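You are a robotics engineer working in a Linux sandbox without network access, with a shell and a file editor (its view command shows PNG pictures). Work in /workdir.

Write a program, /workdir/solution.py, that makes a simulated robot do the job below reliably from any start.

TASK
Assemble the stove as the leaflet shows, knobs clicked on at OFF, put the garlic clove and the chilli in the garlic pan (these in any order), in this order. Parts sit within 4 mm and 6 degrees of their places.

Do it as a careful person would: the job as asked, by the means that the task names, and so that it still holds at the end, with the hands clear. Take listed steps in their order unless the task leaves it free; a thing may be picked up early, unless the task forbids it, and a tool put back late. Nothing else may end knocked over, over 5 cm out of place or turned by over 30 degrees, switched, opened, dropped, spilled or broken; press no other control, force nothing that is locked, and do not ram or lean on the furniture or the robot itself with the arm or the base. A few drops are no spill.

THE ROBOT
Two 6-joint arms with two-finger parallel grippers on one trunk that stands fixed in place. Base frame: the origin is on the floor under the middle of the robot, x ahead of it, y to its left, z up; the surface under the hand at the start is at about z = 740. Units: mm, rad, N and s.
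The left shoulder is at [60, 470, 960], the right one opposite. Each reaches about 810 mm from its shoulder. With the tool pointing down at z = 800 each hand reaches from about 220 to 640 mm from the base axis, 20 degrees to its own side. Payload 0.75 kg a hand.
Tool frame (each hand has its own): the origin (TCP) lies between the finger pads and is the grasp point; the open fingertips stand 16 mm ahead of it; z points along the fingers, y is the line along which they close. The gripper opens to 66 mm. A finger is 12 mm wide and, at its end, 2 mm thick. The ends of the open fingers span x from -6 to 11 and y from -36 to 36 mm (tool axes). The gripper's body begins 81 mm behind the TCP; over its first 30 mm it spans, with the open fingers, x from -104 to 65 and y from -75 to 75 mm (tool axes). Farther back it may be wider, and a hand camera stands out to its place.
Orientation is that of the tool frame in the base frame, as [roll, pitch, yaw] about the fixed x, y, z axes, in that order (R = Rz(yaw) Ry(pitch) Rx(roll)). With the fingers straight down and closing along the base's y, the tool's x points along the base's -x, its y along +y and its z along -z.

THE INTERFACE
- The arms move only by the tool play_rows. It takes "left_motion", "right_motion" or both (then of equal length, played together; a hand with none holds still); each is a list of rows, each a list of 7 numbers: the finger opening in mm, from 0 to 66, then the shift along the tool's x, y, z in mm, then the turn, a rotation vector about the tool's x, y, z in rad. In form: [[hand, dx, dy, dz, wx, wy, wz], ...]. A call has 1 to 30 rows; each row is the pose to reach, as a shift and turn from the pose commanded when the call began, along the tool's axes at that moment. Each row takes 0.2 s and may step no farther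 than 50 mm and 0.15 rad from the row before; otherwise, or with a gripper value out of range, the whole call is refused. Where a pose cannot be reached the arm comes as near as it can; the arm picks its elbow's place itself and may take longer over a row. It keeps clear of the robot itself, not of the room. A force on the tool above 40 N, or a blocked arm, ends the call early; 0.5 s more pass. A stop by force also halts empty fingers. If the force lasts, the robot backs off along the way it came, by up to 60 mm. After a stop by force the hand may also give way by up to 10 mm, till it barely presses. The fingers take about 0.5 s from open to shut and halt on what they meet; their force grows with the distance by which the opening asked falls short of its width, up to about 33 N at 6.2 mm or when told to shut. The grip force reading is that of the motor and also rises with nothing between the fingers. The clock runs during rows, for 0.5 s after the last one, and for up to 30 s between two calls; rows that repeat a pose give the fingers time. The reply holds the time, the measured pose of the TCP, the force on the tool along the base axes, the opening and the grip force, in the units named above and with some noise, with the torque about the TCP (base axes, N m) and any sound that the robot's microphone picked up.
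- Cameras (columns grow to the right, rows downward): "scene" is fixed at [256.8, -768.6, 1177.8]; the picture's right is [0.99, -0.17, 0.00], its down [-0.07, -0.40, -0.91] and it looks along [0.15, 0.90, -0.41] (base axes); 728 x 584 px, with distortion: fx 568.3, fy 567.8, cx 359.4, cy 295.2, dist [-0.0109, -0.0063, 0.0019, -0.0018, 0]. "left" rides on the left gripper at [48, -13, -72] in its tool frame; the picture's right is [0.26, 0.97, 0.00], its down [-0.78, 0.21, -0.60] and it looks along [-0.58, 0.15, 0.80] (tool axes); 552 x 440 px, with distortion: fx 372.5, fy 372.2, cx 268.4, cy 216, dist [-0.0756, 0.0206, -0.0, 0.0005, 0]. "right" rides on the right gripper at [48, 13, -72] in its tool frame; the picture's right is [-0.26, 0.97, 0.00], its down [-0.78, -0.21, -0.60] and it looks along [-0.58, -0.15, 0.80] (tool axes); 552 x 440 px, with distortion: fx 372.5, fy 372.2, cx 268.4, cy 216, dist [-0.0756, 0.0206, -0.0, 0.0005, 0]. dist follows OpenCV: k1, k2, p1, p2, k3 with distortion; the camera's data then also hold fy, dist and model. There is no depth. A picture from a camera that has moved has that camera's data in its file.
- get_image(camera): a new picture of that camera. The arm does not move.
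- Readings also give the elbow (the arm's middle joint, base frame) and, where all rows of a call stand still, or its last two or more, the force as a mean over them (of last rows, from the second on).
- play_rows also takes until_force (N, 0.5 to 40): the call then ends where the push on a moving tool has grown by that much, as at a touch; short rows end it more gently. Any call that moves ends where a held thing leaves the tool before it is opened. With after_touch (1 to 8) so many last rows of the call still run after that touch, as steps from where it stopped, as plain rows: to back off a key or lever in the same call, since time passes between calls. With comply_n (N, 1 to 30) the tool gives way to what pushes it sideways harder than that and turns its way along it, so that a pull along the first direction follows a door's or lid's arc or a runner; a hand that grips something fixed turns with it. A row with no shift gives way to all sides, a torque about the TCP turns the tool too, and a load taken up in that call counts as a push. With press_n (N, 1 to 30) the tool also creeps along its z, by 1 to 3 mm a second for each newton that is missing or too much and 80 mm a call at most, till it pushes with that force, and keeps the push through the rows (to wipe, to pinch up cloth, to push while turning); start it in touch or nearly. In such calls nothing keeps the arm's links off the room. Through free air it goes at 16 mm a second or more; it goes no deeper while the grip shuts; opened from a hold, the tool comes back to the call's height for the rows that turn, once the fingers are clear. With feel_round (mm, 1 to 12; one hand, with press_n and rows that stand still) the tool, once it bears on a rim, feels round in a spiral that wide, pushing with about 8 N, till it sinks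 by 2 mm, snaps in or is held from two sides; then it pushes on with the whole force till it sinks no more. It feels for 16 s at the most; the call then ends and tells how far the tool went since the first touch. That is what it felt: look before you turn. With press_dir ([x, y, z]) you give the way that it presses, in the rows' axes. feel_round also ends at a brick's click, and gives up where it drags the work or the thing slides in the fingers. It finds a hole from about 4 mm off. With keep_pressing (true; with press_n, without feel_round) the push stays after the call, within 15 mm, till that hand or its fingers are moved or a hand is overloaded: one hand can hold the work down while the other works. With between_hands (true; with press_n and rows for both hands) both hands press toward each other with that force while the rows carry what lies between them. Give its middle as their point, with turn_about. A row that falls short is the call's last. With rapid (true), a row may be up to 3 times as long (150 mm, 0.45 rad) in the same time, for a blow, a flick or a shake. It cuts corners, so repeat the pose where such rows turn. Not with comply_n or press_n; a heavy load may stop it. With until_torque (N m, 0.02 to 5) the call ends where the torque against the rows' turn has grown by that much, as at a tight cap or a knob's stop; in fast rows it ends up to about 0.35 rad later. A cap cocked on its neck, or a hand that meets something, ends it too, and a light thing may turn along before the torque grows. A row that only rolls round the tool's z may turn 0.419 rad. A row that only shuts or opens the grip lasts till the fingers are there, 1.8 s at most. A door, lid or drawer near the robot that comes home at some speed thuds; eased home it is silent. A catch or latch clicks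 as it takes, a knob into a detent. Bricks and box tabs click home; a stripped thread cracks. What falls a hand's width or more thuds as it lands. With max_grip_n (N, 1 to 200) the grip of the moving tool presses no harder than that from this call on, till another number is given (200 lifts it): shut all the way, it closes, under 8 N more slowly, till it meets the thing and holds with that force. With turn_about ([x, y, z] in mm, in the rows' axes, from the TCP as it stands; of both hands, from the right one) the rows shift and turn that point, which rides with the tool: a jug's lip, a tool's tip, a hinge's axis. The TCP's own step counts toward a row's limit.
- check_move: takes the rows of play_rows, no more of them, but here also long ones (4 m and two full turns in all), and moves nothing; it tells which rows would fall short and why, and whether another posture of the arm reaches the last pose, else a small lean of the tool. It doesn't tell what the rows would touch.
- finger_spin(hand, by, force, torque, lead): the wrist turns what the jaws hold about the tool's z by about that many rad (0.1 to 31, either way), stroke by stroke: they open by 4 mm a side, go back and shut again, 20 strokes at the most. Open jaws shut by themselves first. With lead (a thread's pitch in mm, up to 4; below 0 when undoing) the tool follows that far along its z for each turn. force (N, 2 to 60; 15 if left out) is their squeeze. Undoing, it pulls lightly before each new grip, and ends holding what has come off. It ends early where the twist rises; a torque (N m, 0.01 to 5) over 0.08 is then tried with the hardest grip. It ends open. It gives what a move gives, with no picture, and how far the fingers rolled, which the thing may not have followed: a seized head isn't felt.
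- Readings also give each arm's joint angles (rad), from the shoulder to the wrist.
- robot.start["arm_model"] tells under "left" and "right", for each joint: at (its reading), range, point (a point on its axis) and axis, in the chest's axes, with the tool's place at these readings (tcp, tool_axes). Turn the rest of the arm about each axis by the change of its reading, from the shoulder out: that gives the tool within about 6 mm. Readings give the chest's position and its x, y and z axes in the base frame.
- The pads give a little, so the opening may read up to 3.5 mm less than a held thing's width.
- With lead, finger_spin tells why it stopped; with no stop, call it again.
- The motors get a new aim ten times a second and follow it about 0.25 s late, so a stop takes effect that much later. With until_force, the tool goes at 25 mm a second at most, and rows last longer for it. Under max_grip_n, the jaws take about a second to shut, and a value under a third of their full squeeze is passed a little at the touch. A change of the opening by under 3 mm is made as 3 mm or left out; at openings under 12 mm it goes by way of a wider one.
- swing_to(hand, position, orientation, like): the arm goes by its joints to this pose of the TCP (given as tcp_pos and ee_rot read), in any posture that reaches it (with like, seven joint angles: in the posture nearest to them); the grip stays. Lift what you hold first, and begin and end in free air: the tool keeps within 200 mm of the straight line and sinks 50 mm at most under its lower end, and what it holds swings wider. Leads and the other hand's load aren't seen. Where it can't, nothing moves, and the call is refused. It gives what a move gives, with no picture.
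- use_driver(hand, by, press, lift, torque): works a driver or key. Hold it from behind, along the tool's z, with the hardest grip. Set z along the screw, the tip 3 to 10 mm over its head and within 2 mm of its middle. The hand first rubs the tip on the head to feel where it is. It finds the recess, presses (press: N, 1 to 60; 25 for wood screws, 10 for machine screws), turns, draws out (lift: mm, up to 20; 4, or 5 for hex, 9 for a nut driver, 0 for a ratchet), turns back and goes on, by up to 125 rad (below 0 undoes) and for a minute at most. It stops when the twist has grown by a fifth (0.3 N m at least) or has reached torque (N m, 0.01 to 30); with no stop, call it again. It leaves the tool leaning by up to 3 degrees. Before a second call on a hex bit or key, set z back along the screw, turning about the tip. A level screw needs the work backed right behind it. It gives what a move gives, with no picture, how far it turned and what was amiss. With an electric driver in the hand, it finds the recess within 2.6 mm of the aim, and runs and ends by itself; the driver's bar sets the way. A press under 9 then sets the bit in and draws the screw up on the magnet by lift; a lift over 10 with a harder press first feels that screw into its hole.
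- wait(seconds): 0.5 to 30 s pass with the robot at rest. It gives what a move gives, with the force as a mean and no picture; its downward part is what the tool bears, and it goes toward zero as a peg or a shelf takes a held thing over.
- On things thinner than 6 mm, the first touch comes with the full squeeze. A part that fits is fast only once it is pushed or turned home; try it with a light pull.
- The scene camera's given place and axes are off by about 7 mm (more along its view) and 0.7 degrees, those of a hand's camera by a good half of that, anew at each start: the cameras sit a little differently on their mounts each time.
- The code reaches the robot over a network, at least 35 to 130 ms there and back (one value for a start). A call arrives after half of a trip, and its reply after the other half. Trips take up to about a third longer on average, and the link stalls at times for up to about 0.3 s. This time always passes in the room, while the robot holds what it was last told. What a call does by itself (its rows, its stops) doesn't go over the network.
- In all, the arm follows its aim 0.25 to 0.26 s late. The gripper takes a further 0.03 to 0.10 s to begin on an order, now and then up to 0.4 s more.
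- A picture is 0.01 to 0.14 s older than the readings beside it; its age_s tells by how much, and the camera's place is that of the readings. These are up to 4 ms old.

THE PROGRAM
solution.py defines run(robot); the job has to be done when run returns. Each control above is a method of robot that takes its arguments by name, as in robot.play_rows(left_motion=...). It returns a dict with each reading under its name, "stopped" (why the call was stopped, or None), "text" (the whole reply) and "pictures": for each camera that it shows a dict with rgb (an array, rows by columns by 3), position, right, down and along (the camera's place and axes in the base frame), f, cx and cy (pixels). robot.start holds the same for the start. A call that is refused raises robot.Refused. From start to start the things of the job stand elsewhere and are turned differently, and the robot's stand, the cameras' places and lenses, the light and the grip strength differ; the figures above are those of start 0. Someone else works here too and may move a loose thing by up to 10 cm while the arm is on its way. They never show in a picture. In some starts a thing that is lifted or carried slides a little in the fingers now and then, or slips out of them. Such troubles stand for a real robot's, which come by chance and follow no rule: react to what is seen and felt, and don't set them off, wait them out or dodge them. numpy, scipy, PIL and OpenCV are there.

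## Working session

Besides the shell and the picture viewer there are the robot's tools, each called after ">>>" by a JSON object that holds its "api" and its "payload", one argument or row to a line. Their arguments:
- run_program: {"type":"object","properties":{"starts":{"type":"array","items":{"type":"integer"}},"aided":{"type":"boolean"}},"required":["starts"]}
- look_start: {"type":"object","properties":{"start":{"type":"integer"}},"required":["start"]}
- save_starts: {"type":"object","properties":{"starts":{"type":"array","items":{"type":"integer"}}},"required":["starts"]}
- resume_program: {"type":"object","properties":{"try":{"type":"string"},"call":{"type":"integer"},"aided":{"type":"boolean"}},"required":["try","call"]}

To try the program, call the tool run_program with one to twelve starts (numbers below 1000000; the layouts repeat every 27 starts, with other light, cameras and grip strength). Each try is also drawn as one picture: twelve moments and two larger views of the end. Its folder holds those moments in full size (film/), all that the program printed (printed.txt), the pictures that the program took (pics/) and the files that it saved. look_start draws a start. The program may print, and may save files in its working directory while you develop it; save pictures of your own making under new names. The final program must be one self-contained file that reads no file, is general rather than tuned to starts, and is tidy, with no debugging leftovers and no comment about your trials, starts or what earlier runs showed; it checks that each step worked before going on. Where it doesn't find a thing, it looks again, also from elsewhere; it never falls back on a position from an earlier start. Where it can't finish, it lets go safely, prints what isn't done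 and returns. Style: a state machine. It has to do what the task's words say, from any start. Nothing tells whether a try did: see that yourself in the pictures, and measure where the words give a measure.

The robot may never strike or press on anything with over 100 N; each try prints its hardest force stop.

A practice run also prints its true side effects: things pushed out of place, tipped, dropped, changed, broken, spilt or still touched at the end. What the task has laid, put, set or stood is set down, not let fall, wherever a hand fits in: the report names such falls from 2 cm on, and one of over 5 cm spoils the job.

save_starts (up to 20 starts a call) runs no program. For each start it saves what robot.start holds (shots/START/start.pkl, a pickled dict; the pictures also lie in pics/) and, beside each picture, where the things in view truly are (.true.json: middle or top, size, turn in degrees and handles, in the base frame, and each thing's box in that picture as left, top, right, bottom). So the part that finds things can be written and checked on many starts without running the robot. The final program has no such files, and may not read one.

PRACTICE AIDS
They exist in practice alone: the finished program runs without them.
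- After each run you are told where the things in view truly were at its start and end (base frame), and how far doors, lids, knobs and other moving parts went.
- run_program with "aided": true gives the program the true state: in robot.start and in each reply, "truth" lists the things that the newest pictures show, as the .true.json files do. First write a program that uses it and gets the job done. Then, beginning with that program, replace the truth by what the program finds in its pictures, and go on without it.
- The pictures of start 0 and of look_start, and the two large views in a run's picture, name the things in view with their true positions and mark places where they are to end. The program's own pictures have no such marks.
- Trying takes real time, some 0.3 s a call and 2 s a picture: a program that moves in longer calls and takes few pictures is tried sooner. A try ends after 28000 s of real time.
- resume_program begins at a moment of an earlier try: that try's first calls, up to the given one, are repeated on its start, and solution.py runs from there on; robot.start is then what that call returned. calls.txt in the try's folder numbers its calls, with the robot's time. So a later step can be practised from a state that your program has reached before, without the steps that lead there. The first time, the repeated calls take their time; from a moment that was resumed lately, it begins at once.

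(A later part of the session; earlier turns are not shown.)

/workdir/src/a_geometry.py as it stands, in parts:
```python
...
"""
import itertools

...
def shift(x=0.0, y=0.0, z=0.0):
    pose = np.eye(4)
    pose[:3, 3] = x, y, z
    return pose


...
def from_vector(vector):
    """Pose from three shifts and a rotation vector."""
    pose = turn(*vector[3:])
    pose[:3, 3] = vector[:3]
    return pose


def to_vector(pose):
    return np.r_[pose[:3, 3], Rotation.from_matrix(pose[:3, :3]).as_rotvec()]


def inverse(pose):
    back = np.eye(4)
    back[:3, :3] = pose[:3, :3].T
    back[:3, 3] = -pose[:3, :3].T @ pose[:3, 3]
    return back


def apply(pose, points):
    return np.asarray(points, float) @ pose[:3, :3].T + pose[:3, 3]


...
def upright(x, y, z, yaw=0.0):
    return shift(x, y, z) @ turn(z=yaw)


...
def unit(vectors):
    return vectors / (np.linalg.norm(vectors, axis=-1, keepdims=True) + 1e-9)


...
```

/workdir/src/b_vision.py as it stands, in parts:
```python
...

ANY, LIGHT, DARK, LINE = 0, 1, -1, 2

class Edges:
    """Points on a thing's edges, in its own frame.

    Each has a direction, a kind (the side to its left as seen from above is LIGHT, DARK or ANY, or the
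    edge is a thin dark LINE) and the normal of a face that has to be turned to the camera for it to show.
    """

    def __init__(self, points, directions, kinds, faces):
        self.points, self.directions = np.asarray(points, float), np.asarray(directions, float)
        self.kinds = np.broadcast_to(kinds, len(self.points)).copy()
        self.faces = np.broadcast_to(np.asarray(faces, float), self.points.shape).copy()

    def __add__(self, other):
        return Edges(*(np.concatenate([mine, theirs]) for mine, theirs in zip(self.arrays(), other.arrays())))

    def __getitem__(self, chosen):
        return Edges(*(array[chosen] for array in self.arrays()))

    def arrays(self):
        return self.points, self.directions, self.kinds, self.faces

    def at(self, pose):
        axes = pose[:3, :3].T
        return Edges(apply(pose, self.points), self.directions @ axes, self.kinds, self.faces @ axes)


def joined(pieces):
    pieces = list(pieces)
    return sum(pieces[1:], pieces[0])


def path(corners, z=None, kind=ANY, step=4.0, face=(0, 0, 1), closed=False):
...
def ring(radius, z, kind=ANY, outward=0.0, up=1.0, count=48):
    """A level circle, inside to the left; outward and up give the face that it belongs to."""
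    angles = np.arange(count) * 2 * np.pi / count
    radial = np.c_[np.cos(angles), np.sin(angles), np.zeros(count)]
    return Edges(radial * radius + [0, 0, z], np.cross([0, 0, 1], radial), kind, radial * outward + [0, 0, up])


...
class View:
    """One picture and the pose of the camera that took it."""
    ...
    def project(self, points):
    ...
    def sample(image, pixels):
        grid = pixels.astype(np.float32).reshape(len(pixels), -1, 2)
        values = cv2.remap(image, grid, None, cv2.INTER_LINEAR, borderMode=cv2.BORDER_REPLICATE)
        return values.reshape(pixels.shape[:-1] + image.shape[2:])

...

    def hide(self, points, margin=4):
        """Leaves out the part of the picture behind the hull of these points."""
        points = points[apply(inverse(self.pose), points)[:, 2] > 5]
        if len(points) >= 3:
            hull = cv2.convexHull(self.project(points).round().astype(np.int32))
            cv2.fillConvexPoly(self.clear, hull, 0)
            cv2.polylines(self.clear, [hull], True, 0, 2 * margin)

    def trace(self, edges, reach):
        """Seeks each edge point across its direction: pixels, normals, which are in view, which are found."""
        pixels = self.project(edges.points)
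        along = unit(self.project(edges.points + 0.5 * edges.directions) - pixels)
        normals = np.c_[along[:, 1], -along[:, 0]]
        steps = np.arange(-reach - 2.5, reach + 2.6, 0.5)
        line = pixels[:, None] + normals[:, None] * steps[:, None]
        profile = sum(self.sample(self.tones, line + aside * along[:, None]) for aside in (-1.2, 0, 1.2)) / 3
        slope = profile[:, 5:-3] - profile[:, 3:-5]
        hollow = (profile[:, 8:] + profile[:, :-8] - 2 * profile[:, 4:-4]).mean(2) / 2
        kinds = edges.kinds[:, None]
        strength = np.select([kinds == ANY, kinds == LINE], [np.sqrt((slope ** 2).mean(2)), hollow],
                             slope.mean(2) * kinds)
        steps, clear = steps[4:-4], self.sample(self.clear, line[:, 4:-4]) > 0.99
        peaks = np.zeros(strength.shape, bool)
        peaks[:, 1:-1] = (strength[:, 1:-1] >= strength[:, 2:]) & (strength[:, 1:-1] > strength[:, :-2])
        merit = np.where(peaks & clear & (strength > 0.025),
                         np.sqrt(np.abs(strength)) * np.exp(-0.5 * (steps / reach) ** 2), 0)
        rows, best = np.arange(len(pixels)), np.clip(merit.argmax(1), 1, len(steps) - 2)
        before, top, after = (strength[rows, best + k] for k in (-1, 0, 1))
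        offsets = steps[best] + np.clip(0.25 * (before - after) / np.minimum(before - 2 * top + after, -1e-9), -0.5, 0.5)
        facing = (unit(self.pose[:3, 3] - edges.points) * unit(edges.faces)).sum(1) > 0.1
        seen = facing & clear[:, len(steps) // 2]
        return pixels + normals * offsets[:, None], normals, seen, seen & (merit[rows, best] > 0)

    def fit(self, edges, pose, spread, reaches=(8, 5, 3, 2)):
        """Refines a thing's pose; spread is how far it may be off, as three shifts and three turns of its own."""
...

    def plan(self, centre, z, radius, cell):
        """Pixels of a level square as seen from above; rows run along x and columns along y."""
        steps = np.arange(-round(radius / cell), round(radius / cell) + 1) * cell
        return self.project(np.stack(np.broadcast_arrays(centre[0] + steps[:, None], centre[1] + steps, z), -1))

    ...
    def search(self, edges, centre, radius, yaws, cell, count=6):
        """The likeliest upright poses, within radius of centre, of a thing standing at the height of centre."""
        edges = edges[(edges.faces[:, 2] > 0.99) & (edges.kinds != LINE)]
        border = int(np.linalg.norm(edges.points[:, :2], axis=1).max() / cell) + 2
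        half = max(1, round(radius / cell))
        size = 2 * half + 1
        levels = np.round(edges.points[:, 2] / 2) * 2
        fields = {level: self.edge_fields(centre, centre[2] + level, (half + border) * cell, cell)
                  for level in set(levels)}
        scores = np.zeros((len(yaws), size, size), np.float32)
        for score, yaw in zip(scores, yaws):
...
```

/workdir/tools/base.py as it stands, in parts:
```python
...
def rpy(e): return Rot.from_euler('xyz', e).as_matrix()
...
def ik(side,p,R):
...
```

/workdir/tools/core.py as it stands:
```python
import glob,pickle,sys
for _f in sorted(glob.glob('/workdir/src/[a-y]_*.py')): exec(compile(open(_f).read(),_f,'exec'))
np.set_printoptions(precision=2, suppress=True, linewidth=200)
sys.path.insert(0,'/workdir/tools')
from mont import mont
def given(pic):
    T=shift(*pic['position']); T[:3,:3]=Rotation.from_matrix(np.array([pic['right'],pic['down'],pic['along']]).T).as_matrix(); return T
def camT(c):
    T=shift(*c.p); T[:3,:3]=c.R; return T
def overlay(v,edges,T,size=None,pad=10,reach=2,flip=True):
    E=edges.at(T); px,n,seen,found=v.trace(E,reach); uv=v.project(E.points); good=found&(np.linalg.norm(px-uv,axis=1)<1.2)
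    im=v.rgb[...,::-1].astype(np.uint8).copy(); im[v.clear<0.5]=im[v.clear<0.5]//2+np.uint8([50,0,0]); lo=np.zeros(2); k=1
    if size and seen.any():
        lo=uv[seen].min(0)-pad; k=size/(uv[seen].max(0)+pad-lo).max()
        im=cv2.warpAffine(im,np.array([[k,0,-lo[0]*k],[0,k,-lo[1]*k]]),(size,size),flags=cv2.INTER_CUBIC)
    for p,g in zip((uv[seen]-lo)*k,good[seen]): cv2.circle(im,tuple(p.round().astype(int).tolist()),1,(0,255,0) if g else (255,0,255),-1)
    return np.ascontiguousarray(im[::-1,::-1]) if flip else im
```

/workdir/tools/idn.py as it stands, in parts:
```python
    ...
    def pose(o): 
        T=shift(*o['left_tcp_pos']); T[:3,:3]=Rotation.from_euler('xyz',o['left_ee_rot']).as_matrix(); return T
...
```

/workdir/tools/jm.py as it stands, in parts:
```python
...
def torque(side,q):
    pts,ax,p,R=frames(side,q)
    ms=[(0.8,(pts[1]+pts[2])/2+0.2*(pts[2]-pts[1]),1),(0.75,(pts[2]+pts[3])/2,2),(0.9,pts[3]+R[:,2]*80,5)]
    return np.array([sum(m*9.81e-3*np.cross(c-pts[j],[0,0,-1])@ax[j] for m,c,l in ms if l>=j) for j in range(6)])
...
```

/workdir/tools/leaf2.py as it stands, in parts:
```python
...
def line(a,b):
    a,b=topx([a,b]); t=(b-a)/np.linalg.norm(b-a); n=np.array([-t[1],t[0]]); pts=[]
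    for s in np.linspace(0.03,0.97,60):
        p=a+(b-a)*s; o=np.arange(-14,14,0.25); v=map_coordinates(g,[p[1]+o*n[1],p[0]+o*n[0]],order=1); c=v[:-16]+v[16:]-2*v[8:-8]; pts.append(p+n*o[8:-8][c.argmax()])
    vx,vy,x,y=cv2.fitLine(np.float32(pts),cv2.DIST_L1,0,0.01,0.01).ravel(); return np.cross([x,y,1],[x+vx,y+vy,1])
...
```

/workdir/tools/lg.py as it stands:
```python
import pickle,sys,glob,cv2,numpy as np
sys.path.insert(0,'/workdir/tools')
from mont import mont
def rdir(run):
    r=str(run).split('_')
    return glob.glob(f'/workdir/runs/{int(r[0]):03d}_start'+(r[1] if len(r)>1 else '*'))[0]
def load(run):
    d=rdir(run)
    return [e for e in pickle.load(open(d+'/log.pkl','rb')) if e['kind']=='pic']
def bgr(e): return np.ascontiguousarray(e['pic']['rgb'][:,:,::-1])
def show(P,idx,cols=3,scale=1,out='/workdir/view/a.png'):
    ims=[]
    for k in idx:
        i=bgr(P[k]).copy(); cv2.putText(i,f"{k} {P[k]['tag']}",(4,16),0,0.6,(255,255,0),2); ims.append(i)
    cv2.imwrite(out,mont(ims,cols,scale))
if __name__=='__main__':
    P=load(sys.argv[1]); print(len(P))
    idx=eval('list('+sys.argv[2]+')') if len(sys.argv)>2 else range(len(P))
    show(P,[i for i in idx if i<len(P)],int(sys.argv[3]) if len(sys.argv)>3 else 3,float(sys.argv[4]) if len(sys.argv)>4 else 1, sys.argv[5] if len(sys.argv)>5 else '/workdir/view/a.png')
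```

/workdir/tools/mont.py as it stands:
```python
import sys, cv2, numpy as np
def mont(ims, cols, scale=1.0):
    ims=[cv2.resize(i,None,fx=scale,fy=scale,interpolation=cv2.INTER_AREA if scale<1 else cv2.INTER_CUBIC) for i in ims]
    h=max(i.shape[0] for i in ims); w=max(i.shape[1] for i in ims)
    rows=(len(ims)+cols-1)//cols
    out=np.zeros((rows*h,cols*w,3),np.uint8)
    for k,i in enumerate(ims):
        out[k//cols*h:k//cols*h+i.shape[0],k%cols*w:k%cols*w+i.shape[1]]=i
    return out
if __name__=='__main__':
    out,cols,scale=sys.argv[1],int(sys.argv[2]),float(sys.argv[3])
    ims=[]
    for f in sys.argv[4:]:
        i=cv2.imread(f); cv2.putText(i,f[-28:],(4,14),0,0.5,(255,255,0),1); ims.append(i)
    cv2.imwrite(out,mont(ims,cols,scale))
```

```bash
cd /workdir && python3 -c "import matplotlib; print(matplotlib.__version__)"; python3 - <<'E'
import pickle,numpy as np
np.set_printoptions(precision=1,suppress=True,linewidth=200)
L=pickle.load(open('/workdir/runs/007_start0/log.pkl','rb')); M=pickle.load(open('/workdir/runs/007_start1/log.pkl','rb'))
q0=L[1][2]; f=lambda a:' '.join('%6.1f'%x for x in a)
for (t,c,qc,q,F,_),m in list(zip(L,M))[:54]: print('%-6s %5.1f %5.0f |'%(t,c,1e3*(qc-q0)[0]),f(1e3*(q-q0)),'|',f(1e3*(m[3]-q0)[:3]),'|',f(F))
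E
```

```text
away     3.8   -80 |  -75.2  -40.5   69.1  -77.8  -68.9  -77.4 |  -76.8  -45.6   80.8 |    5.9   -4.5    0.1
back     5.3     0 |   -2.6    8.7   17.9   -4.7   -7.4   -2.9 |   -4.3    2.7   27.6 |   -5.0    3.3   -0.3
wait     6.4     0 |   -2.4    9.3   16.4   -4.7   -6.6   -2.8 |   -3.9    4.2   25.1 |   -5.2    4.5    0.0
wait     7.5     0 |   -2.1    9.7   15.5   -4.7   -6.0   -2.5 |   -4.1    5.3   21.8 |   -4.0    3.6    0.1
wait     9.2     0 |   -2.0   10.3   14.8   -4.7   -5.9   -2.4 |   -4.5    5.0   21.9 |   -2.4    2.0    1.1
wait    12.8     0 |   -1.7   10.7   14.0   -4.7   -5.5   -2.1 |   -3.7    5.5   21.4 |   -1.6    0.8    1.0
fwd     13.7     2 |   -1.0   14.0    9.4    3.4    3.7   -0.5 |   -3.5    6.0   21.5 |   -4.7    4.8   -0.4
fwd     14.5     4 |   -1.5   16.1    5.7    3.3    6.7   -1.0 |   -3.1   11.3   14.1 |   -2.2    2.8    0.4
fwd     15.3     6 |    2.2   17.0    4.1    2.7    6.5    2.9 |    0.4   11.2   13.5 |   -1.6    2.0    0.1
fwd     16.2     8 |    4.3   15.9    6.1    1.5    4.2    5.3 |    1.5   13.3   14.2 |   -2.3    2.3    0.5
fwd     17.0    10 |    4.6   20.0    2.8   11.1   11.2    7.1 |    4.0   13.7   14.5 |   -5.9    4.0    0.4
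rev     17.8     7 |    4.4   20.2    2.8    7.5   10.0    7.7 |    4.7   15.5   11.0 |   -1.2    1.5    0.0
rev     18.6     4 |    4.1   20.1    2.6    7.5   10.3    7.4 |    4.2   16.5    7.2 |   -3.0    1.2    0.3
rev     19.5     1 |    4.4   21.1    0.8    1.7   10.6    7.3 |    4.2   16.4    7.0 |   -0.3    0.7   -0.7
rev     20.4    -2 |    3.1   20.2    6.1    0.4   -4.5    6.4 |    3.5   18.2    4.2 |    3.5   -3.4    0.2
rev     21.2    -5 |    1.0   21.0    7.0   -3.8   -1.7    3.5 |    0.1   16.3    7.7 |    3.4   -4.1   -0.4
rev     22.1    -8 |   -3.8   19.9    9.1   -2.5   -2.5   -1.7 |   -3.3   16.8    8.1 |    2.4   -2.8   -0.7
rev     23.0   -11 |   -3.8   20.1    9.4  -11.9   -4.7   -0.3 |   -4.6   16.9   10.1 |    4.5   -4.2   -0.7
rev     23.8   -14 |   -8.6   16.9   19.9  -11.2  -14.1   -9.1 |   -7.9   16.5   13.1 |    5.9   -4.9   -0.6
rev     24.6   -17 |  -12.2   16.9   19.2  -12.3  -11.4  -12.5 |  -12.9   15.3   17.1 |    3.1   -3.3   -1.5
rev     25.4   -20 |  -15.2   14.6   19.7  -15.9  -17.1  -14.4 |  -17.0   16.5   17.1 |    4.6   -5.2   -0.6
rev     26.4   -23 |  -19.3   11.5   22.2  -21.8  -17.2  -18.7 |  -17.1   11.3   26.9 |    3.9   -3.8   -0.4
rev     27.2   -26 |  -19.8    9.1   26.6  -23.9  -20.3  -17.5 |  -21.1   12.2   25.4 |    5.1   -4.6    0.1
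rev     28.0   -29 |  -21.4    6.3   32.7  -29.7  -32.1  -19.1 |  -26.4    8.1   28.7 |    4.9   -6.0   -1.2
wait    29.1   -29 |  -21.6    6.0   32.9  -29.6  -31.9  -18.3 |  -26.4    7.5   29.4 |    5.0   -4.8   -0.2
wait    31.8   -29 |  -22.2    4.9   34.1  -29.7  -32.1  -18.9 |  -26.9    6.8   30.4 |    5.1   -4.9   -0.4
fwd     32.6   -26 |  -22.8    4.3   34.5  -26.0  -25.7  -21.7 |  -27.0    6.4   30.6 |    1.3   -2.3   -2.4
fwd     33.4   -23 |  -22.3    2.9   36.1  -27.3  -27.6  -20.8 |  -26.1    5.6   32.5 |    0.2   -0.7   -1.0
fwd     34.3   -20 |  -22.3    2.5   37.0  -26.0  -20.0  -20.4 |  -23.6    4.8   33.1 |   -1.2    0.6   -1.8
fwd     35.1   -17 |  -21.5    3.0   31.0  -18.6  -13.7  -19.9 |  -23.7    4.9   32.3 |   -2.9    2.7   -1.0
fwd     35.9   -14 |  -19.6    2.8   31.1  -17.0  -14.8  -20.5 |  -18.3    5.2   31.7 |   -1.1    0.1   -0.1
fwd     36.7   -11 |  -13.7    2.7   30.1  -16.9  -13.7  -14.5 |  -15.6    5.0   32.2 |   -2.1    2.8   -0.8
fwd     37.6    -8 |  -12.1    2.8   23.0  -10.4   -3.7  -13.0 |  -12.8    5.5   27.5 |   -4.4    3.2   -0.1
fwd     38.4    -5 |   -9.8    4.2   19.8   -4.7   -6.3  -10.2 |   -8.9    4.6   28.3 |   -4.2    3.7    0.9
fwd     39.2    -2 |   -5.7    5.1   19.7   -5.0   -2.8   -4.0 |   -7.8    4.3   28.7 |   -4.8    3.7    0.0
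fwd     40.0     1 |   -4.3    8.4   16.4    1.5   -1.4   -3.2 |   -2.4    5.1   26.6 |   -5.4    3.8   -0.5
fwd     40.9     4 |   -0.2   10.9   12.7    1.3    2.5    0.9 |   -1.8   10.8   15.7 |   -3.8    3.3    0.1
fwd     41.7     7 |    1.4   11.3   11.7    6.7    1.5    2.0 |    2.8    9.4   17.1 |   -2.0    3.0    0.9
fwd     42.5    10 |    3.6   18.6    5.9    6.6   10.5    7.1 |    5.3   15.8   11.6 |   -4.9    3.6   -0.3
away    44.0    40 |   39.2   47.4  -23.0   33.7   41.7   36.6 |   35.7   47.7  -22.2 |   -4.3    4.8   -0.4
back    45.2     0 |    3.0   37.0   -2.3    3.6    8.0    6.2 |    1.3   37.5   -6.7 |    5.3   -4.7   -0.4
dither  48.0     0 |    1.6   17.1   12.3   -0.7    2.2   -0.1 |   -0.2   21.4    7.6 |   -0.3   -1.1    0.5
wait    50.6     0 |    1.4   17.2   11.5   -0.7    2.9   -0.2 |   -0.2   21.8    6.6 |    1.0    0.0    1.1
away    52.1    40 |   35.5   48.0  -21.3   38.2   38.2   35.8 |   36.0   48.9  -20.8 |   -5.3    5.4   -1.1
centre  53.7     0 |   -5.2   22.2   14.9   -3.5   -2.2   -5.2 |   -5.3   21.3   15.1 |    1.6   -1.0    0.0
wait    56.3     0 |   -4.7   21.8   14.6   -1.5    0.8   -5.2 |   -4.0   19.8   17.0 |   -0.5    2.1   -1.8
away    57.7   -40 |  -38.4   -9.3   48.7  -39.7  -42.2  -36.8 |  -38.8   -7.3   44.6 |    5.5   -4.2   -1.3
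back    59.0     0 |   -4.0   11.1   14.8   -5.3   -1.1   -3.3 |   -1.0    7.9   16.8 |   -3.9    2.7   -0.3
dither  61.8     0 |   -0.0   23.3    6.5   -1.0   -3.2   -1.5 |   -1.7   21.6   12.0 |    3.7   -2.7    0.1
wait    64.4     0 |    0.1   22.5    7.9   -1.0   -3.8   -1.4 |   -1.6   21.8   10.7 |    2.1   -2.3    0.1
away    65.8   -40 |  -38.0   -7.6   45.3  -38.2  -40.3  -37.9 |  -38.6   -5.7   43.5 |    5.5   -4.6   -0.1
centre  67.5     0 |    5.1   22.8    3.6   -1.5   -0.5    3.7 |    2.9   17.8   15.6 |    3.1   -2.8   -0.3
wait    70.1     0 |    4.0   22.4    5.0   -1.5   -1.5    2.7 |    2.1   18.1   14.0 |    3.2   -2.3    0.3
away    73.5  -584 | -580.8 -758.5 1097.2  -72.4 -397.3 -585.0 | -575.3 -759.0 1096.6 |    4.1   -0.9   -1.0Traceback (most recent call last):
  File "<string>", line 1, in <module>
    import matplotlib; print(matplotlib.__version__)
    ^^^^^^^^^^^^^^^^^
ModuleNotFoundError: No module named 'matplotlib'
```

```bash
cd /workdir/tools && cat > lagfit.py <<'E'
from core import *
from jm import torque
from base import ik,rpy
rows=[]
for d in sorted(glob.glob('/workdir/runs/00[456]_*')):
    L=pickle.load(open(d+'/log.pkl','rb')); prev={}
    for e in L:
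        if e['kind']!='move': continue
        s=e['side']; qc=ik(s,e['p'],e['R']); q=ik(s,np.array(e['o'][s+'_tcp_pos']),rpy(e['o'][s+'_ee_rot']))
        if s in prev and q is not None and qc is not None and '004' not in d: rows.append((d[-12:]+s,q,q-qc,q-prev[s],torque(s,q)))
        prev[s]=q
for j in range(6):
    R=[r for r in rows if abs(r[3][j])>0.08]
    t=np.array([r[4][j] for r in R]); d=np.sign([r[3][j] for r in R]); y=np.array([r[2][j] for r in R])*1e3
    A=np.c_[np.ones(len(R)),t,-d,-d*np.abs(t)]
    s=least_squares(lambda x:A@x-y,np.zeros(4),loss='soft_l1',f_scale=3); print(j,len(R),s.x,'mad',np.median(np.abs(s.fun)).round(1),'tau',t.min().round(1),t.max().round(1))
    if j in(1,2):
      for k in sorted(set(r[0] for r in R)):
        m=np.array([r[0]==k for r in R]); 
        if m.sum()>5: print('   ',k,np.linalg.lstsq(np.c_[t,-d][m],y[m],rcond=None)[0])
E
python3 lagfit.py
```

```text
0 86 [ -0.296 -27.91    3.834   0.   ] mad 3.2 tau 0.0 0.0
1 104 [-0.303  2.433  8.965  0.362] mad 2.6 tau 2.4 10.7
    /005_start18left [ 2.65  12.016]
    /005_start18right [1.855 7.493]
    /005_start23left [2.159 9.605]
    /005_start23right [1.174 9.689]
    s/005_start0left [ 2.436 11.266]
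    s/005_start0right [1.892 6.448]
    s/005_start1left [ 2.263 12.431]
    s/005_start1right [1.436 7.943]
    s/006_start0left [2.369 9.711]
2 123 [28.903 -4.95   9.675  0.025] mad 3.9 tau 2.8 4.2
    /005_start18left [ 3.164 10.492]
    /005_start18right [4.521 4.142]
    /005_start23left [ 3.203 10.37 ]
    /005_start23right [ 4.75  10.539]
    s/005_start0left [ 2.923 10.229]
    s/005_start0right [2.268 6.546]
    s/005_start1left [ 3.108 11.954]
    s/005_start1right [4.851 6.59 ]
    s/006_start0left [2.752 6.233]
3 92 [  0.045  40.158   2.601 -17.609] mad 3.0 tau -0.4 0.2
4 106 [-0.315 15.007  2.245  3.873] mad 3.6 tau -0.3 0.6
5 124 [0.659 0.    7.34  0.   ] mad 2.4 tau -0.0 0.0
```

```bash
cd /workdir/tools
cat > plan1.py <<'E'
from core import *
import jm
A,B,Z=pickle.load(open('/workdir/view/s0.pkl','rb'))
print(Z if not hasattr(Z,'keys') else {k:v for k,v in Z.items()})
for k,e in enumerate(A):
    if 'ct' in e: print(k,e['side'],e['tag'],e['ct'].p.round(0),end='; ')
print()
for k,e in enumerate(B):
    if 'ct' in e: print(k,e['side'],e['tag'],e['ct'].p.round(0),end='; ')
E
python3 plan1.py; python3 lg.py 5_0 "range(0,40)" 7 0.42
```

```text
{'left': array([ -0.006,   0.001,  -0.002,   0.022,   0.031,   0.007,  -0.075,   0.808,   0.574,  -0.001,   0.002,  -0.001,  -0.   ,  -0.   ,  -0.   ,   0.   ,  -0.   ,  -0.   , 424.08 , 287.057, 810.861,
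         0.016]), 'right': array([  0.003,   0.001,  -0.003,   0.025,  -0.034,   0.007,  -6.545,  -3.858,   5.867,  -0.003,  -0.007,   0.001,   0.   ,   0.   ,  -0.   ,   0.   ,  -0.   ,   0.   , 429.086, 290.468, 809.77 ,
         0.023])}
0 left stove [ 306.  210. 1106.]; 1 left stove [ 396.   99. 1104.]; 2 left stove [ 370.  130. 1040.]; 3 left stove [ 262.  128. 1004.]; 4 left stove [ 396.  252. 1140.]; 5 left stove [ 301.  339. 1113.]; 6 left stove [ 394.  227. 1103.]; 7 left stove [ 368.  260. 1041.]; 8 left stove [ 260.  257. 1007.]; 9 left stove [ 391.  377. 1136.]; 10 left stove [ 298.  467. 1112.]; 11 left stove [ 390.  357. 1106.]; 12 left stove [ 365.  388. 1039.]; 13 left stove [ 255.  385. 1009.]; 14 left leaflet [ 523.  277. 1004.]; 15 right stove [ 293. -141. 1037.]; 16 right stove [ 304. -164. 1007.]; 17 right stove [ 375. -156. 1062.]; 18 right stove [ 271.  -54. 1071.]; 19 right stove [ 439. -203.  952.]; 20 right stove [252. -64. 959.]; 21 right stove [ 267.  -91. 1071.]; 22 right stove [ 337. -275. 1013.]; 23 right stove [ 359. -239. 1056.]; 24 right stove [ 461. -252.  995.]; 
0 left grip66 [ 350.  158. 1020.]; 1 left grip40 [ 350.  158. 1020.]; 2 left grip20 [ 350.  158. 1020.]; 3 left grip0 [ 350.  159. 1020.]; 4 left grip66 [ 350.  159. 1020.]; 5 left stove [ 320.  211. 1097.]; 6 left stove [ 412.  113. 1095.]; 7 left stove [ 426.  144. 1023.]; 8 left stove [367. 296. 973.]; 9 left stove [263. 145. 981.]; 10 left stove [ 415.  253. 1129.]; 11 left stove [ 321.  331. 1102.]; 12 left stove [ 412.  231. 1096.]; 13 left stove [ 424.  263. 1021.]; 14 left stove [367. 415. 971.]; 15 left stove [262. 263. 978.]; 16 left stove [ 413.  372. 1128.]; 17 left stove [ 319.  449. 1099.]; 18 left stove [ 412.  353. 1094.]; 19 left stove [ 425.  385. 1019.]; 20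 left stove [367. 534. 970.]; 21 left stove [264. 378. 980.]; 22 left spindle [320. 161. 951.]; 23 left spindle [288. 243. 932.]; 24 left spindle [250. 161. 935.]; 25 left spindle [317. 394. 952.]; 26 left spindle [287. 479. 931.]; 27 left spindle [248. 396. 933.]; 28 left support [ 364.  640. 1052.]; 29 left support [329. 646. 968.]; 30 left support [301. 560. 930.]; 31 left support [243. 612. 913.]; 32 left support [533. 640. 972.]; 33 left support [508. 552. 922.]; 34 left support [447. 604. 907.]; 35 right tray [262. -77. 895.]; 36 right tray [307. -22. 927.]; 37 right tray [ 261. -141.  865.]; 38 right tray [321. -90. 891.]; 39 right tray [ 252. -223.  866.]; 40 right tray [ 321. -167.  897.]; 41 right tray [ 351. -224.  857.]; 42 right tray [ 424. -172.  890.]; 43 right tray [ 342. -143.  917.]; 44 right tray [411. -79. 968.]; 45 right tray [ 558. -223.  878.]; 46 right tray [ 459. -265.  970.]; 25
```

View /workdir/view/a.png

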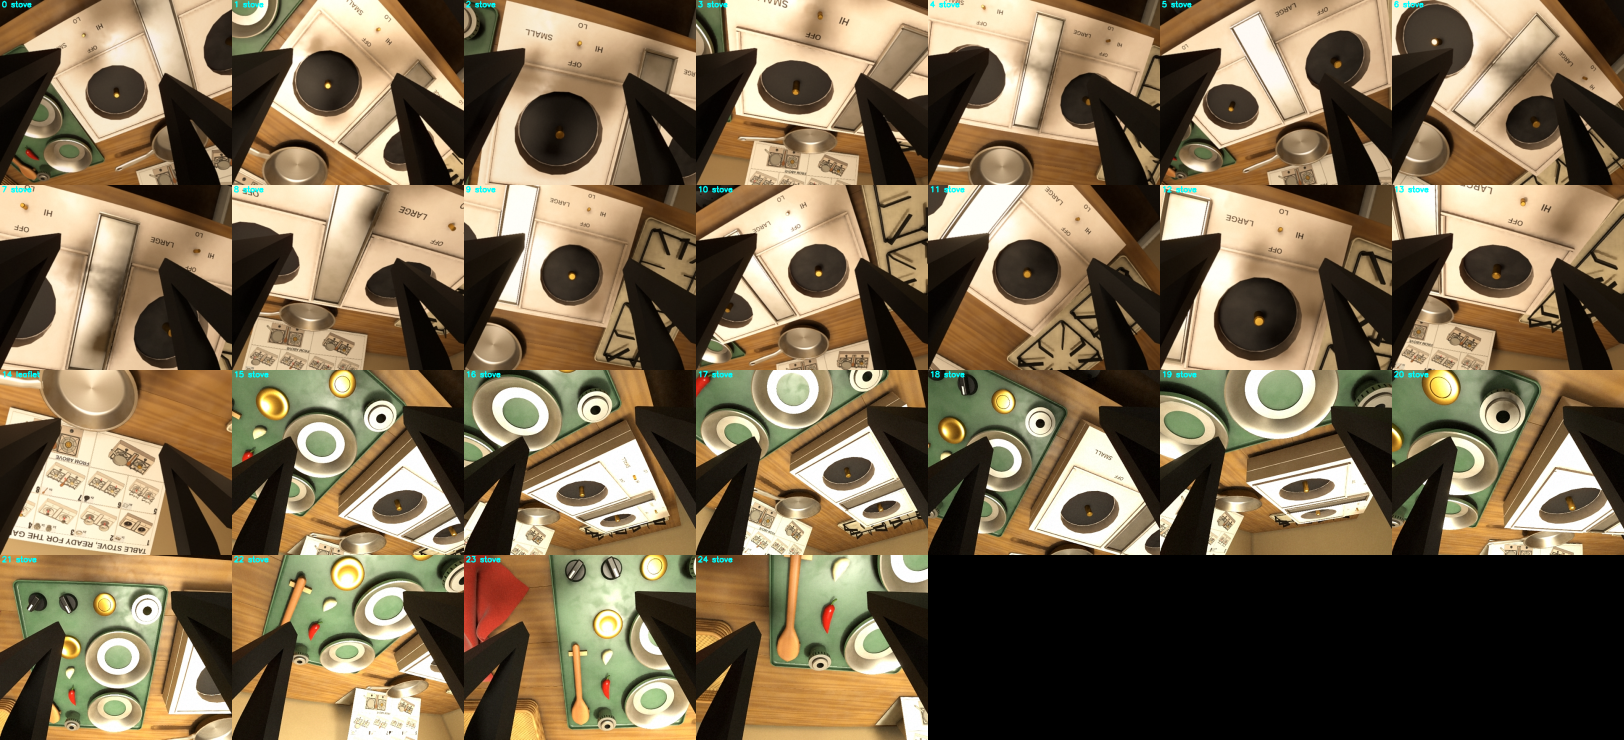

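```bash
cd /workdir/tools && cat > plan1.py <<'E'
from core import *
import jm
A,B,Z=pickle.load(open('/workdir/view/s0.pkl','rb'))
w=Z['left'][18:]; S=upright(w[0],w[1],w[2],w[3])
def vw(e): return View(e['pic'],inverse(S)@camT(e['ct']))
def rect(v,x0,x1,y0,y1,res,z=0):
    xs=np.arange(x1,x0,-res); ys=np.arange(y1,y0,-res)
    P=np.stack(np.broadcast_arrays(xs[:,None],ys[None,:],float(z)),-1); px=v.project(P)
    im=v.sample(v.rgb,px); ok=(v.sample(v.clear,px)>0.99)&(im.max(2)>60)
    return im,ok
def grid(im,x0,x1,y0,y1,res,step):
    im=np.ascontiguousarray(im.astype(np.uint8)[...,::-1])
    for x in range(int(np.ceil(x0/step))*step,x1,step):
        r=int(round((x1-x)/res)); cv2.line(im,(0,r),(12,r),(255,0,0),1); cv2.putText(im,str(x),(14,r+4),0,0.4,(255,0,0),1)
        for y in range(int(np.ceil(y0/step))*step,y1,step): cv2.circle(im,(int(round((y1-y)/res)),r),1,(255,0,0),-1)
    for y in range(int(np.ceil(y0/step))*step,y1,step):
        c=int(round((y1-y)/res)); cv2.putText(im,str(y),(c-12,12),0,0.35,(255,0,0),1)
    return im
if __name__=='__main__':
  out=[]
  for (y0,y1) in ((-10,250),(-250,10)):
    st=[]
    for e in A[:14]+B[5:28]:
        v=vw(e)
        if v.pose[2,3]>260: continue
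        im,ok=rect(v,-145,-45,y0,y1,0.17); g=im.mean(2); bg=cv2.GaussianBlur(g*ok,(0,0),40)/(cv2.GaussianBlur(ok*1.,(0,0),40)+1e-6)
        st.append(np.where(ok,g/(bg+1e-6),np.nan).astype(np.float32))
    m=np.nan_to_num(np.nanmedian(st,0)); out.append(grid(np.clip((m-0.4)*330,0,255)[...,None].repeat(3,2),-145,-45,y0,y1,0.17,10))
  cv2.imwrite('/workdir/view/a.png',mont(out,1))
E
python3 plan1.py 2>/dev/null; python3 lg.py 4 "[7,8,14,22,24,26]" 3 1 /workdir/view/b.png
```

```text
47
```

View /workdir/view/a.png

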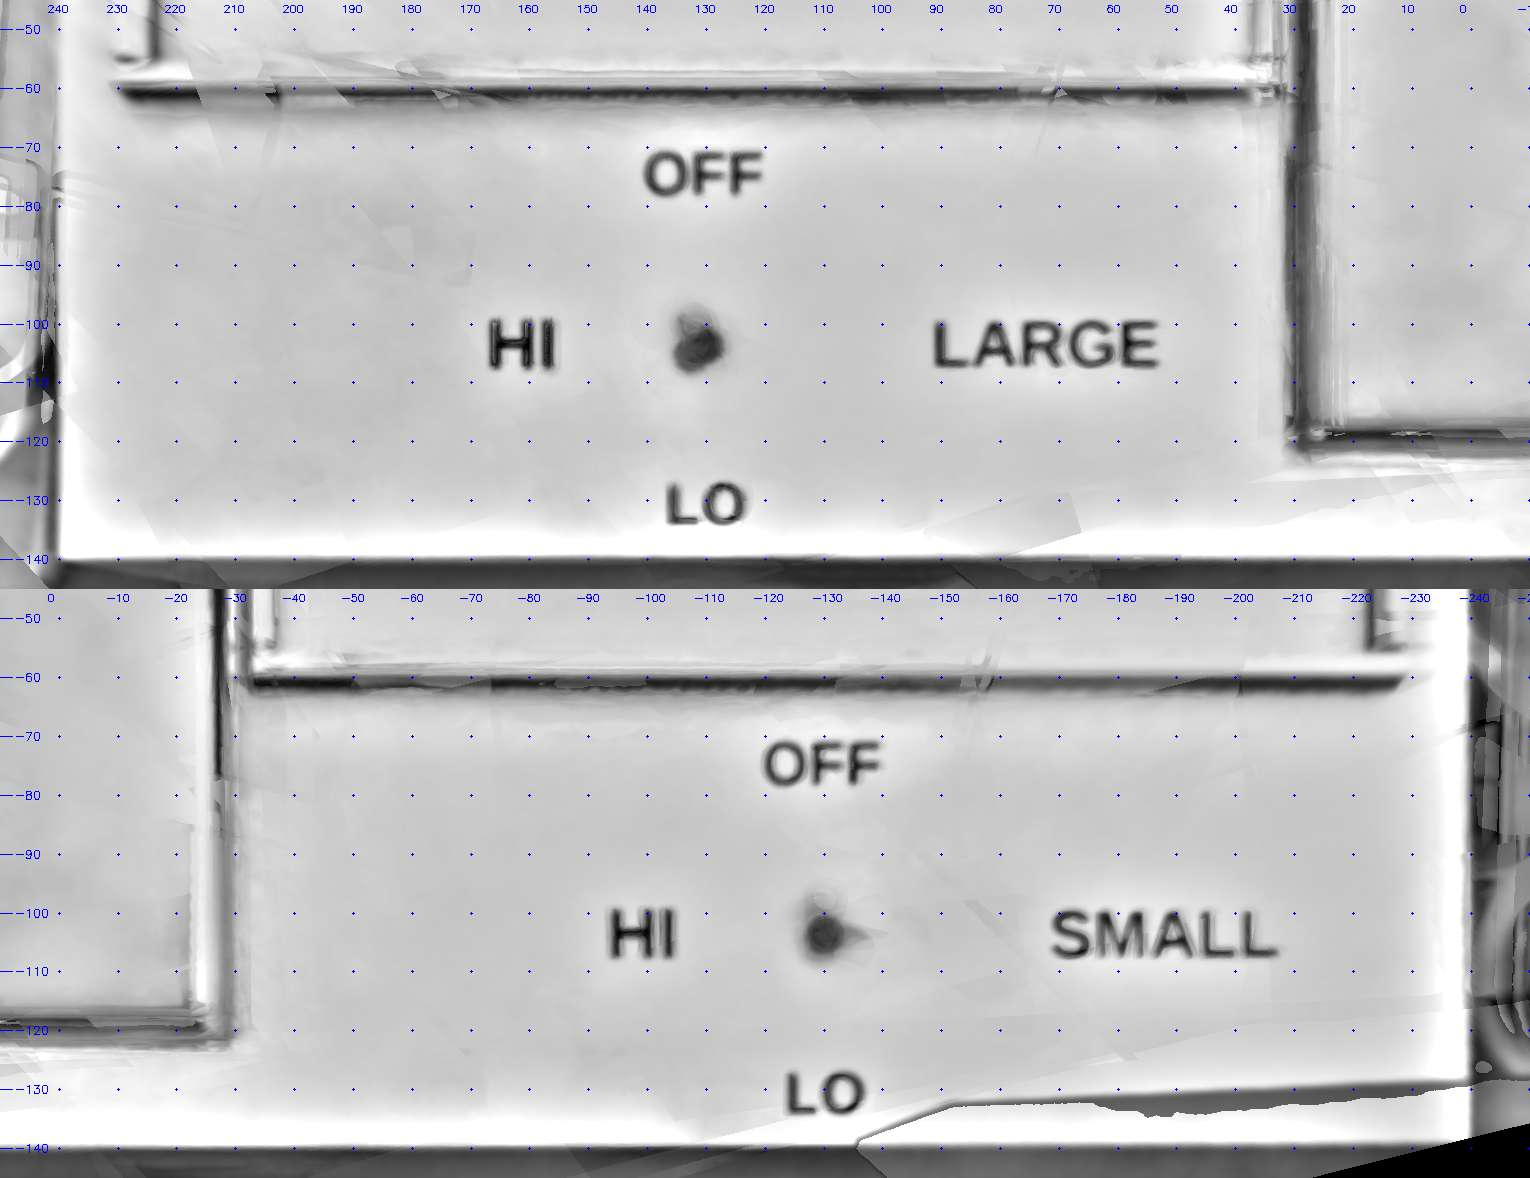

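View /workdir/view/b.png

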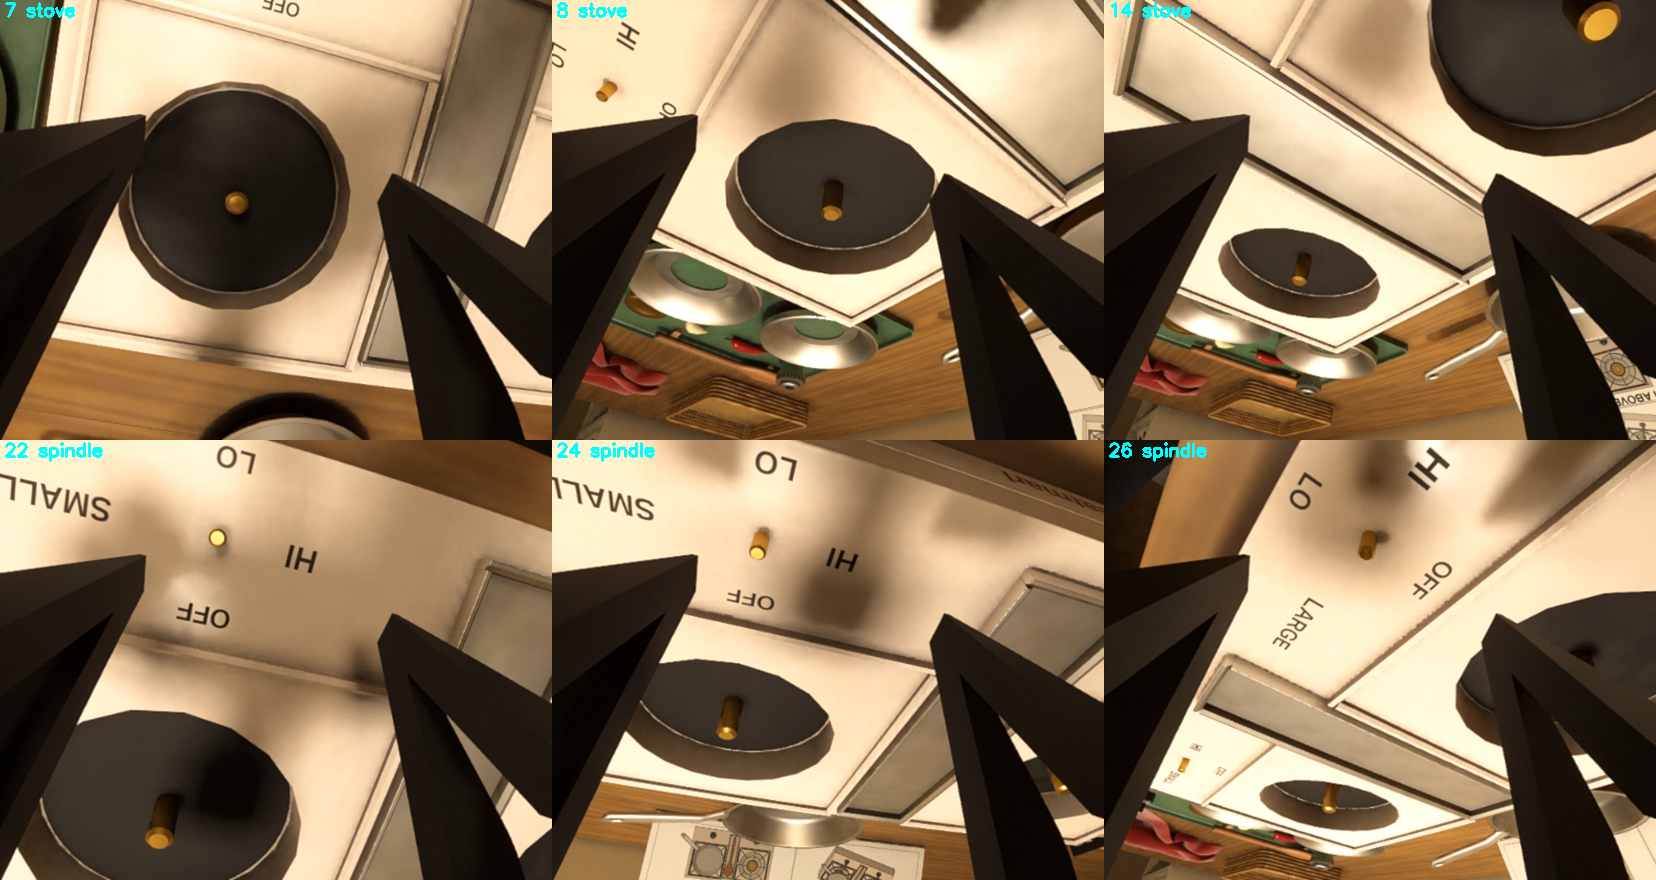

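```bash
cd /workdir && python3 - <<'E'
s=open('src/b_vision.py').read()
s=s.replace("ANY, LIGHT, DARK, LINE = 0, 1, -1, 2","ANY, LIGHT, DARK = 0, 1, -1")
s=s.replace('''    Each has a direction, a kind (the side to its left as seen from above is LIGHT, DARK or ANY, or the
    edge is a thin dark LINE) and the normal of a face that has to be turned to the camera for it to show.''','''    Each has a direction, a kind (the side to its left as seen from above is LIGHT, DARK or ANY) and the
    normal of a face that has to be turned to the camera for it to show.''')
s=s.replace('''        hollow = (profile[:, 8:] + profile[:, :-8] - 2 * profile[:, 4:-4]).mean(2) / 2
''','')
s=s.replace('''np.select([kinds == ANY, kinds == LINE], [np.sqrt((slope ** 2).mean(2)), hollow],
                             slope.mean(2) * kinds)''','''np.where(kinds == ANY, np.sqrt((slope ** 2).mean(2)), slope.mean(2) * kinds)''')
s=s.replace("steps = np.arange(-reach - 2.5, reach + 2.6, 0.5)","steps = np.arange(-reach - 1, reach + 1.1, 0.5)")
s=s.replace("slope = profile[:, 5:-3] - profile[:, 3:-5]","slope = profile[:, 2:] - profile[:, :-2]")
s=s.replace("steps[4:-4], self.sample(self.clear, line[:, 4:-4])","steps[1:-1], self.sample(self.clear, line[:, 1:-1])")
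s=s.replace("edges[(edges.faces[:, 2] > 0.99) & (edges.kinds != LINE)]","edges[unit(edges.faces)[:, 2] > 0.99]")
a=s.index("    def hide(self"); b=s.index("    def trace(")
s=s[:a]+'''    def without(self, hulls, margin=4):
        """This view with the parts left out that lie behind these sets of points."""
        view = copy.copy(self)
        view.clear = self.clear.copy()
        for points in hulls:
            points = points[apply(inverse(self.pose), points)[:, 2] > 5]
            if len(points) >= 3:
                outline = cv2.convexHull(self.project(points).round().astype(np.int32))
                cv2.fillConvexPoly(view.clear, outline, 0)
                cv2.polylines(view.clear, [outline], True, 0, 2 * margin)
        return view

'''+s[b:]
s=s.replace('''    def plan(self''','''    def locate(self, edges, spread, reaches):
        """Refines the camera's own pose by edges that are known to stand still."""
        match = self.fit(edges.at(inverse(self.pose)), self.pose, spread, reaches)
        match.pose = self.pose @ inverse(match.pose) @ self.pose
        return match

    def plan(self''')
open('src/b_vision.py','w').write(s)
s=open('src/a_geometry.py').read()
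s=s.replace("import itertools","import copy\nimport itertools")
open('src/a_geometry.py','w').write(s)
E
cat > src/c_stove.py <<'E'


# ---------------------------------------------------------------- the stove body and the hand

TABLE_Z, TRAY_Z, TOP_Z = 740.0, 744.0, 810.0
HALF_DEPTH, HALF_WIDTH = 140.0, 240.0
BURNER_X, SPINDLE_X, SIDE_Y = 35.0, -104.0, 130.0
LARGE, SMALL = 1, -1


def strokes(lines, y=0.0):
    """Both edges of the printed strokes along these lines."""
    middle = joined(path(line, TOP_Z, step=2.0) for line in lines).at(shift(y=y))
    left = 0.55 * np.cross([0, 0, 1], middle.directions)
    return joined(Edges(middle.points + kind * left, middle.directions, kind, (0, 0, 1)) for kind in (LIGHT, DARK))


def oval(x, y, height, width):
    return [(x + height * np.cos(a), y + width * np.sin(a)) for a in np.linspace(0, 2 * np.pi, 13)]


DIAL_LETTERS = [oval(-74.6, 6.6, 3.0, 2.9), [(-78, 1.2), (-71.6, 1.2), (-71.6, -3.4)],
                [(-78, -4.9), (-71.6, -4.9), (-71.6, -9.6)], [(-107.5, 35.3), (-99.3, 35.3)],
                [(-107.5, 30.0), (-99.3, 30.0)], [(-107.5, 26.2), (-99.3, 26.2)], [(-103.5, 34), (-103.5, 31.3)],
                [(-127.3, 5.7), (-133.4, 5.7), (-133.4, 1.3)], oval(-130.7, -3.1, 2.9, 2.7)]
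NAME_LETTERS = [[(-99.8, 90.0), (-106.6, 90.0), (-106.6, 85.0)], [(-107, 83.5), (-100, 80.6), (-107, 77.7)],
                [(-107, 75.0), (-100.3, 75.0), (-100.3, 71.0)],
                [(-106.6, 53), (-106.6, 58.1), (-100.3, 58.1), (-100.3, 53)],
                [(-107, -177.4), (-100, -177.4)], [(-107, -183.6), (-100, -183.6)],
                [(-107, -186.4), (-100, -189.4), (-107, -192.5)], [(-99.8, -195.2), (-106.8, -195.2), (-106.8, -200)],
                [(-99.8, -202.0), (-106.8, -202.0), (-106.8, -207)]]
LETTERING = strokes(DIAL_LETTERS, SIDE_Y) + strokes(DIAL_LETTERS, -SIDE_Y) + strokes(NAME_LETTERS)


def rectangle(half_x, half_y):
    return [(half_x, half_y), (-half_x, half_y), (-half_x, -half_y), (half_x, -half_y)]


def circle(radius, z, count=16):
    return ring(radius, z, count=count).points


WELL = path(circle(67.3, TOP_Z), kind=DARK, step=6.5, closed=True)
STOVE = (path(rectangle(HALF_DEPTH, HALF_WIDTH), TOP_Z, LIGHT, step=6.0, closed=True)
         + WELL.at(shift(BURNER_X, SIDE_Y)) + WELL.at(shift(BURNER_X, -SIDE_Y)))

OPEN = 66.0
PADS_X, TIPS_Z = 3.0, 16.5
MOUNTS = {"left": from_vector(np.array([48.5, -12.65, -72.95, -0.5439, -0.4186, 1.2643])),
          "right": from_vector(np.array([48.4, 12.65, -72.25, -0.4483, -0.5823, 1.7593]))}
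FINGER_OUTLINE = np.array([(13.3, 11.8, -6.4), (8.7, 1.2, 16.8), (-1.5, 0.9, 16.1), (-15.1, 4.5, -23.4)])
FINGER_HULL = np.r_[FINGER_OUTLINE, [(20, 28, -40), (24, 0, -40), (-22, 6, -42), (-22, 30, -42), (30, 0, -62),
                                     (30, 28, -62), (-27, 2, -75), (-27, 28, -75)]]


def finger_pair(points, opening):
    return [(points + [0, opening / 2, 0]) * [1, side, 1] for side in (1, -1)]


def finger_edges(opening):
    return joined(path(outline, kind=kind, step=1.6, face=(0.5, 0, -1))
                  for outline, kind in zip(finger_pair(FINGER_OUTLINE, opening), (DARK, LIGHT)))
E
cat > tools/t1.py <<'E'
from core import *
from lg import load
P=load(4); ims=[]
v=View(P[0]['pic'],MOUNTS['left']); m=v.locate(finger_edges(66),[3.5,2,4,.004,.004,.004],(35,25,16,8,4,2)); print(to_vector(inverse(MOUNTS['left'])@m.pose),m.found)
for k in range(4):
    g=P[k]['o']['left_gripper_width']; v=View(P[k]['pic'],m.pose); v.rgb=255*(v.rgb/255)**0.5
    im=overlay(v,finger_edges(g),np.eye(4),flip=False); w=v.without(finger_pair(FINGER_HULL,g))
    cv2.drawContours(im,cv2.findContours((w.clear>0.5).astype(np.uint8),cv2.RETR_LIST,cv2.CHAIN_APPROX_SIMPLE)[0],-1,(255,255,0),1); ims.append(im); print(g)
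cv2.imwrite('/workdir/view/a.png',mont(ims,2))
E
cd tools; python3 t1.py
```

```text
[ 0.16 -0.93 -1.53  0.   -0.    0.  ] 0.9791666666666666
66.0
40.0
20.0
0.0
```

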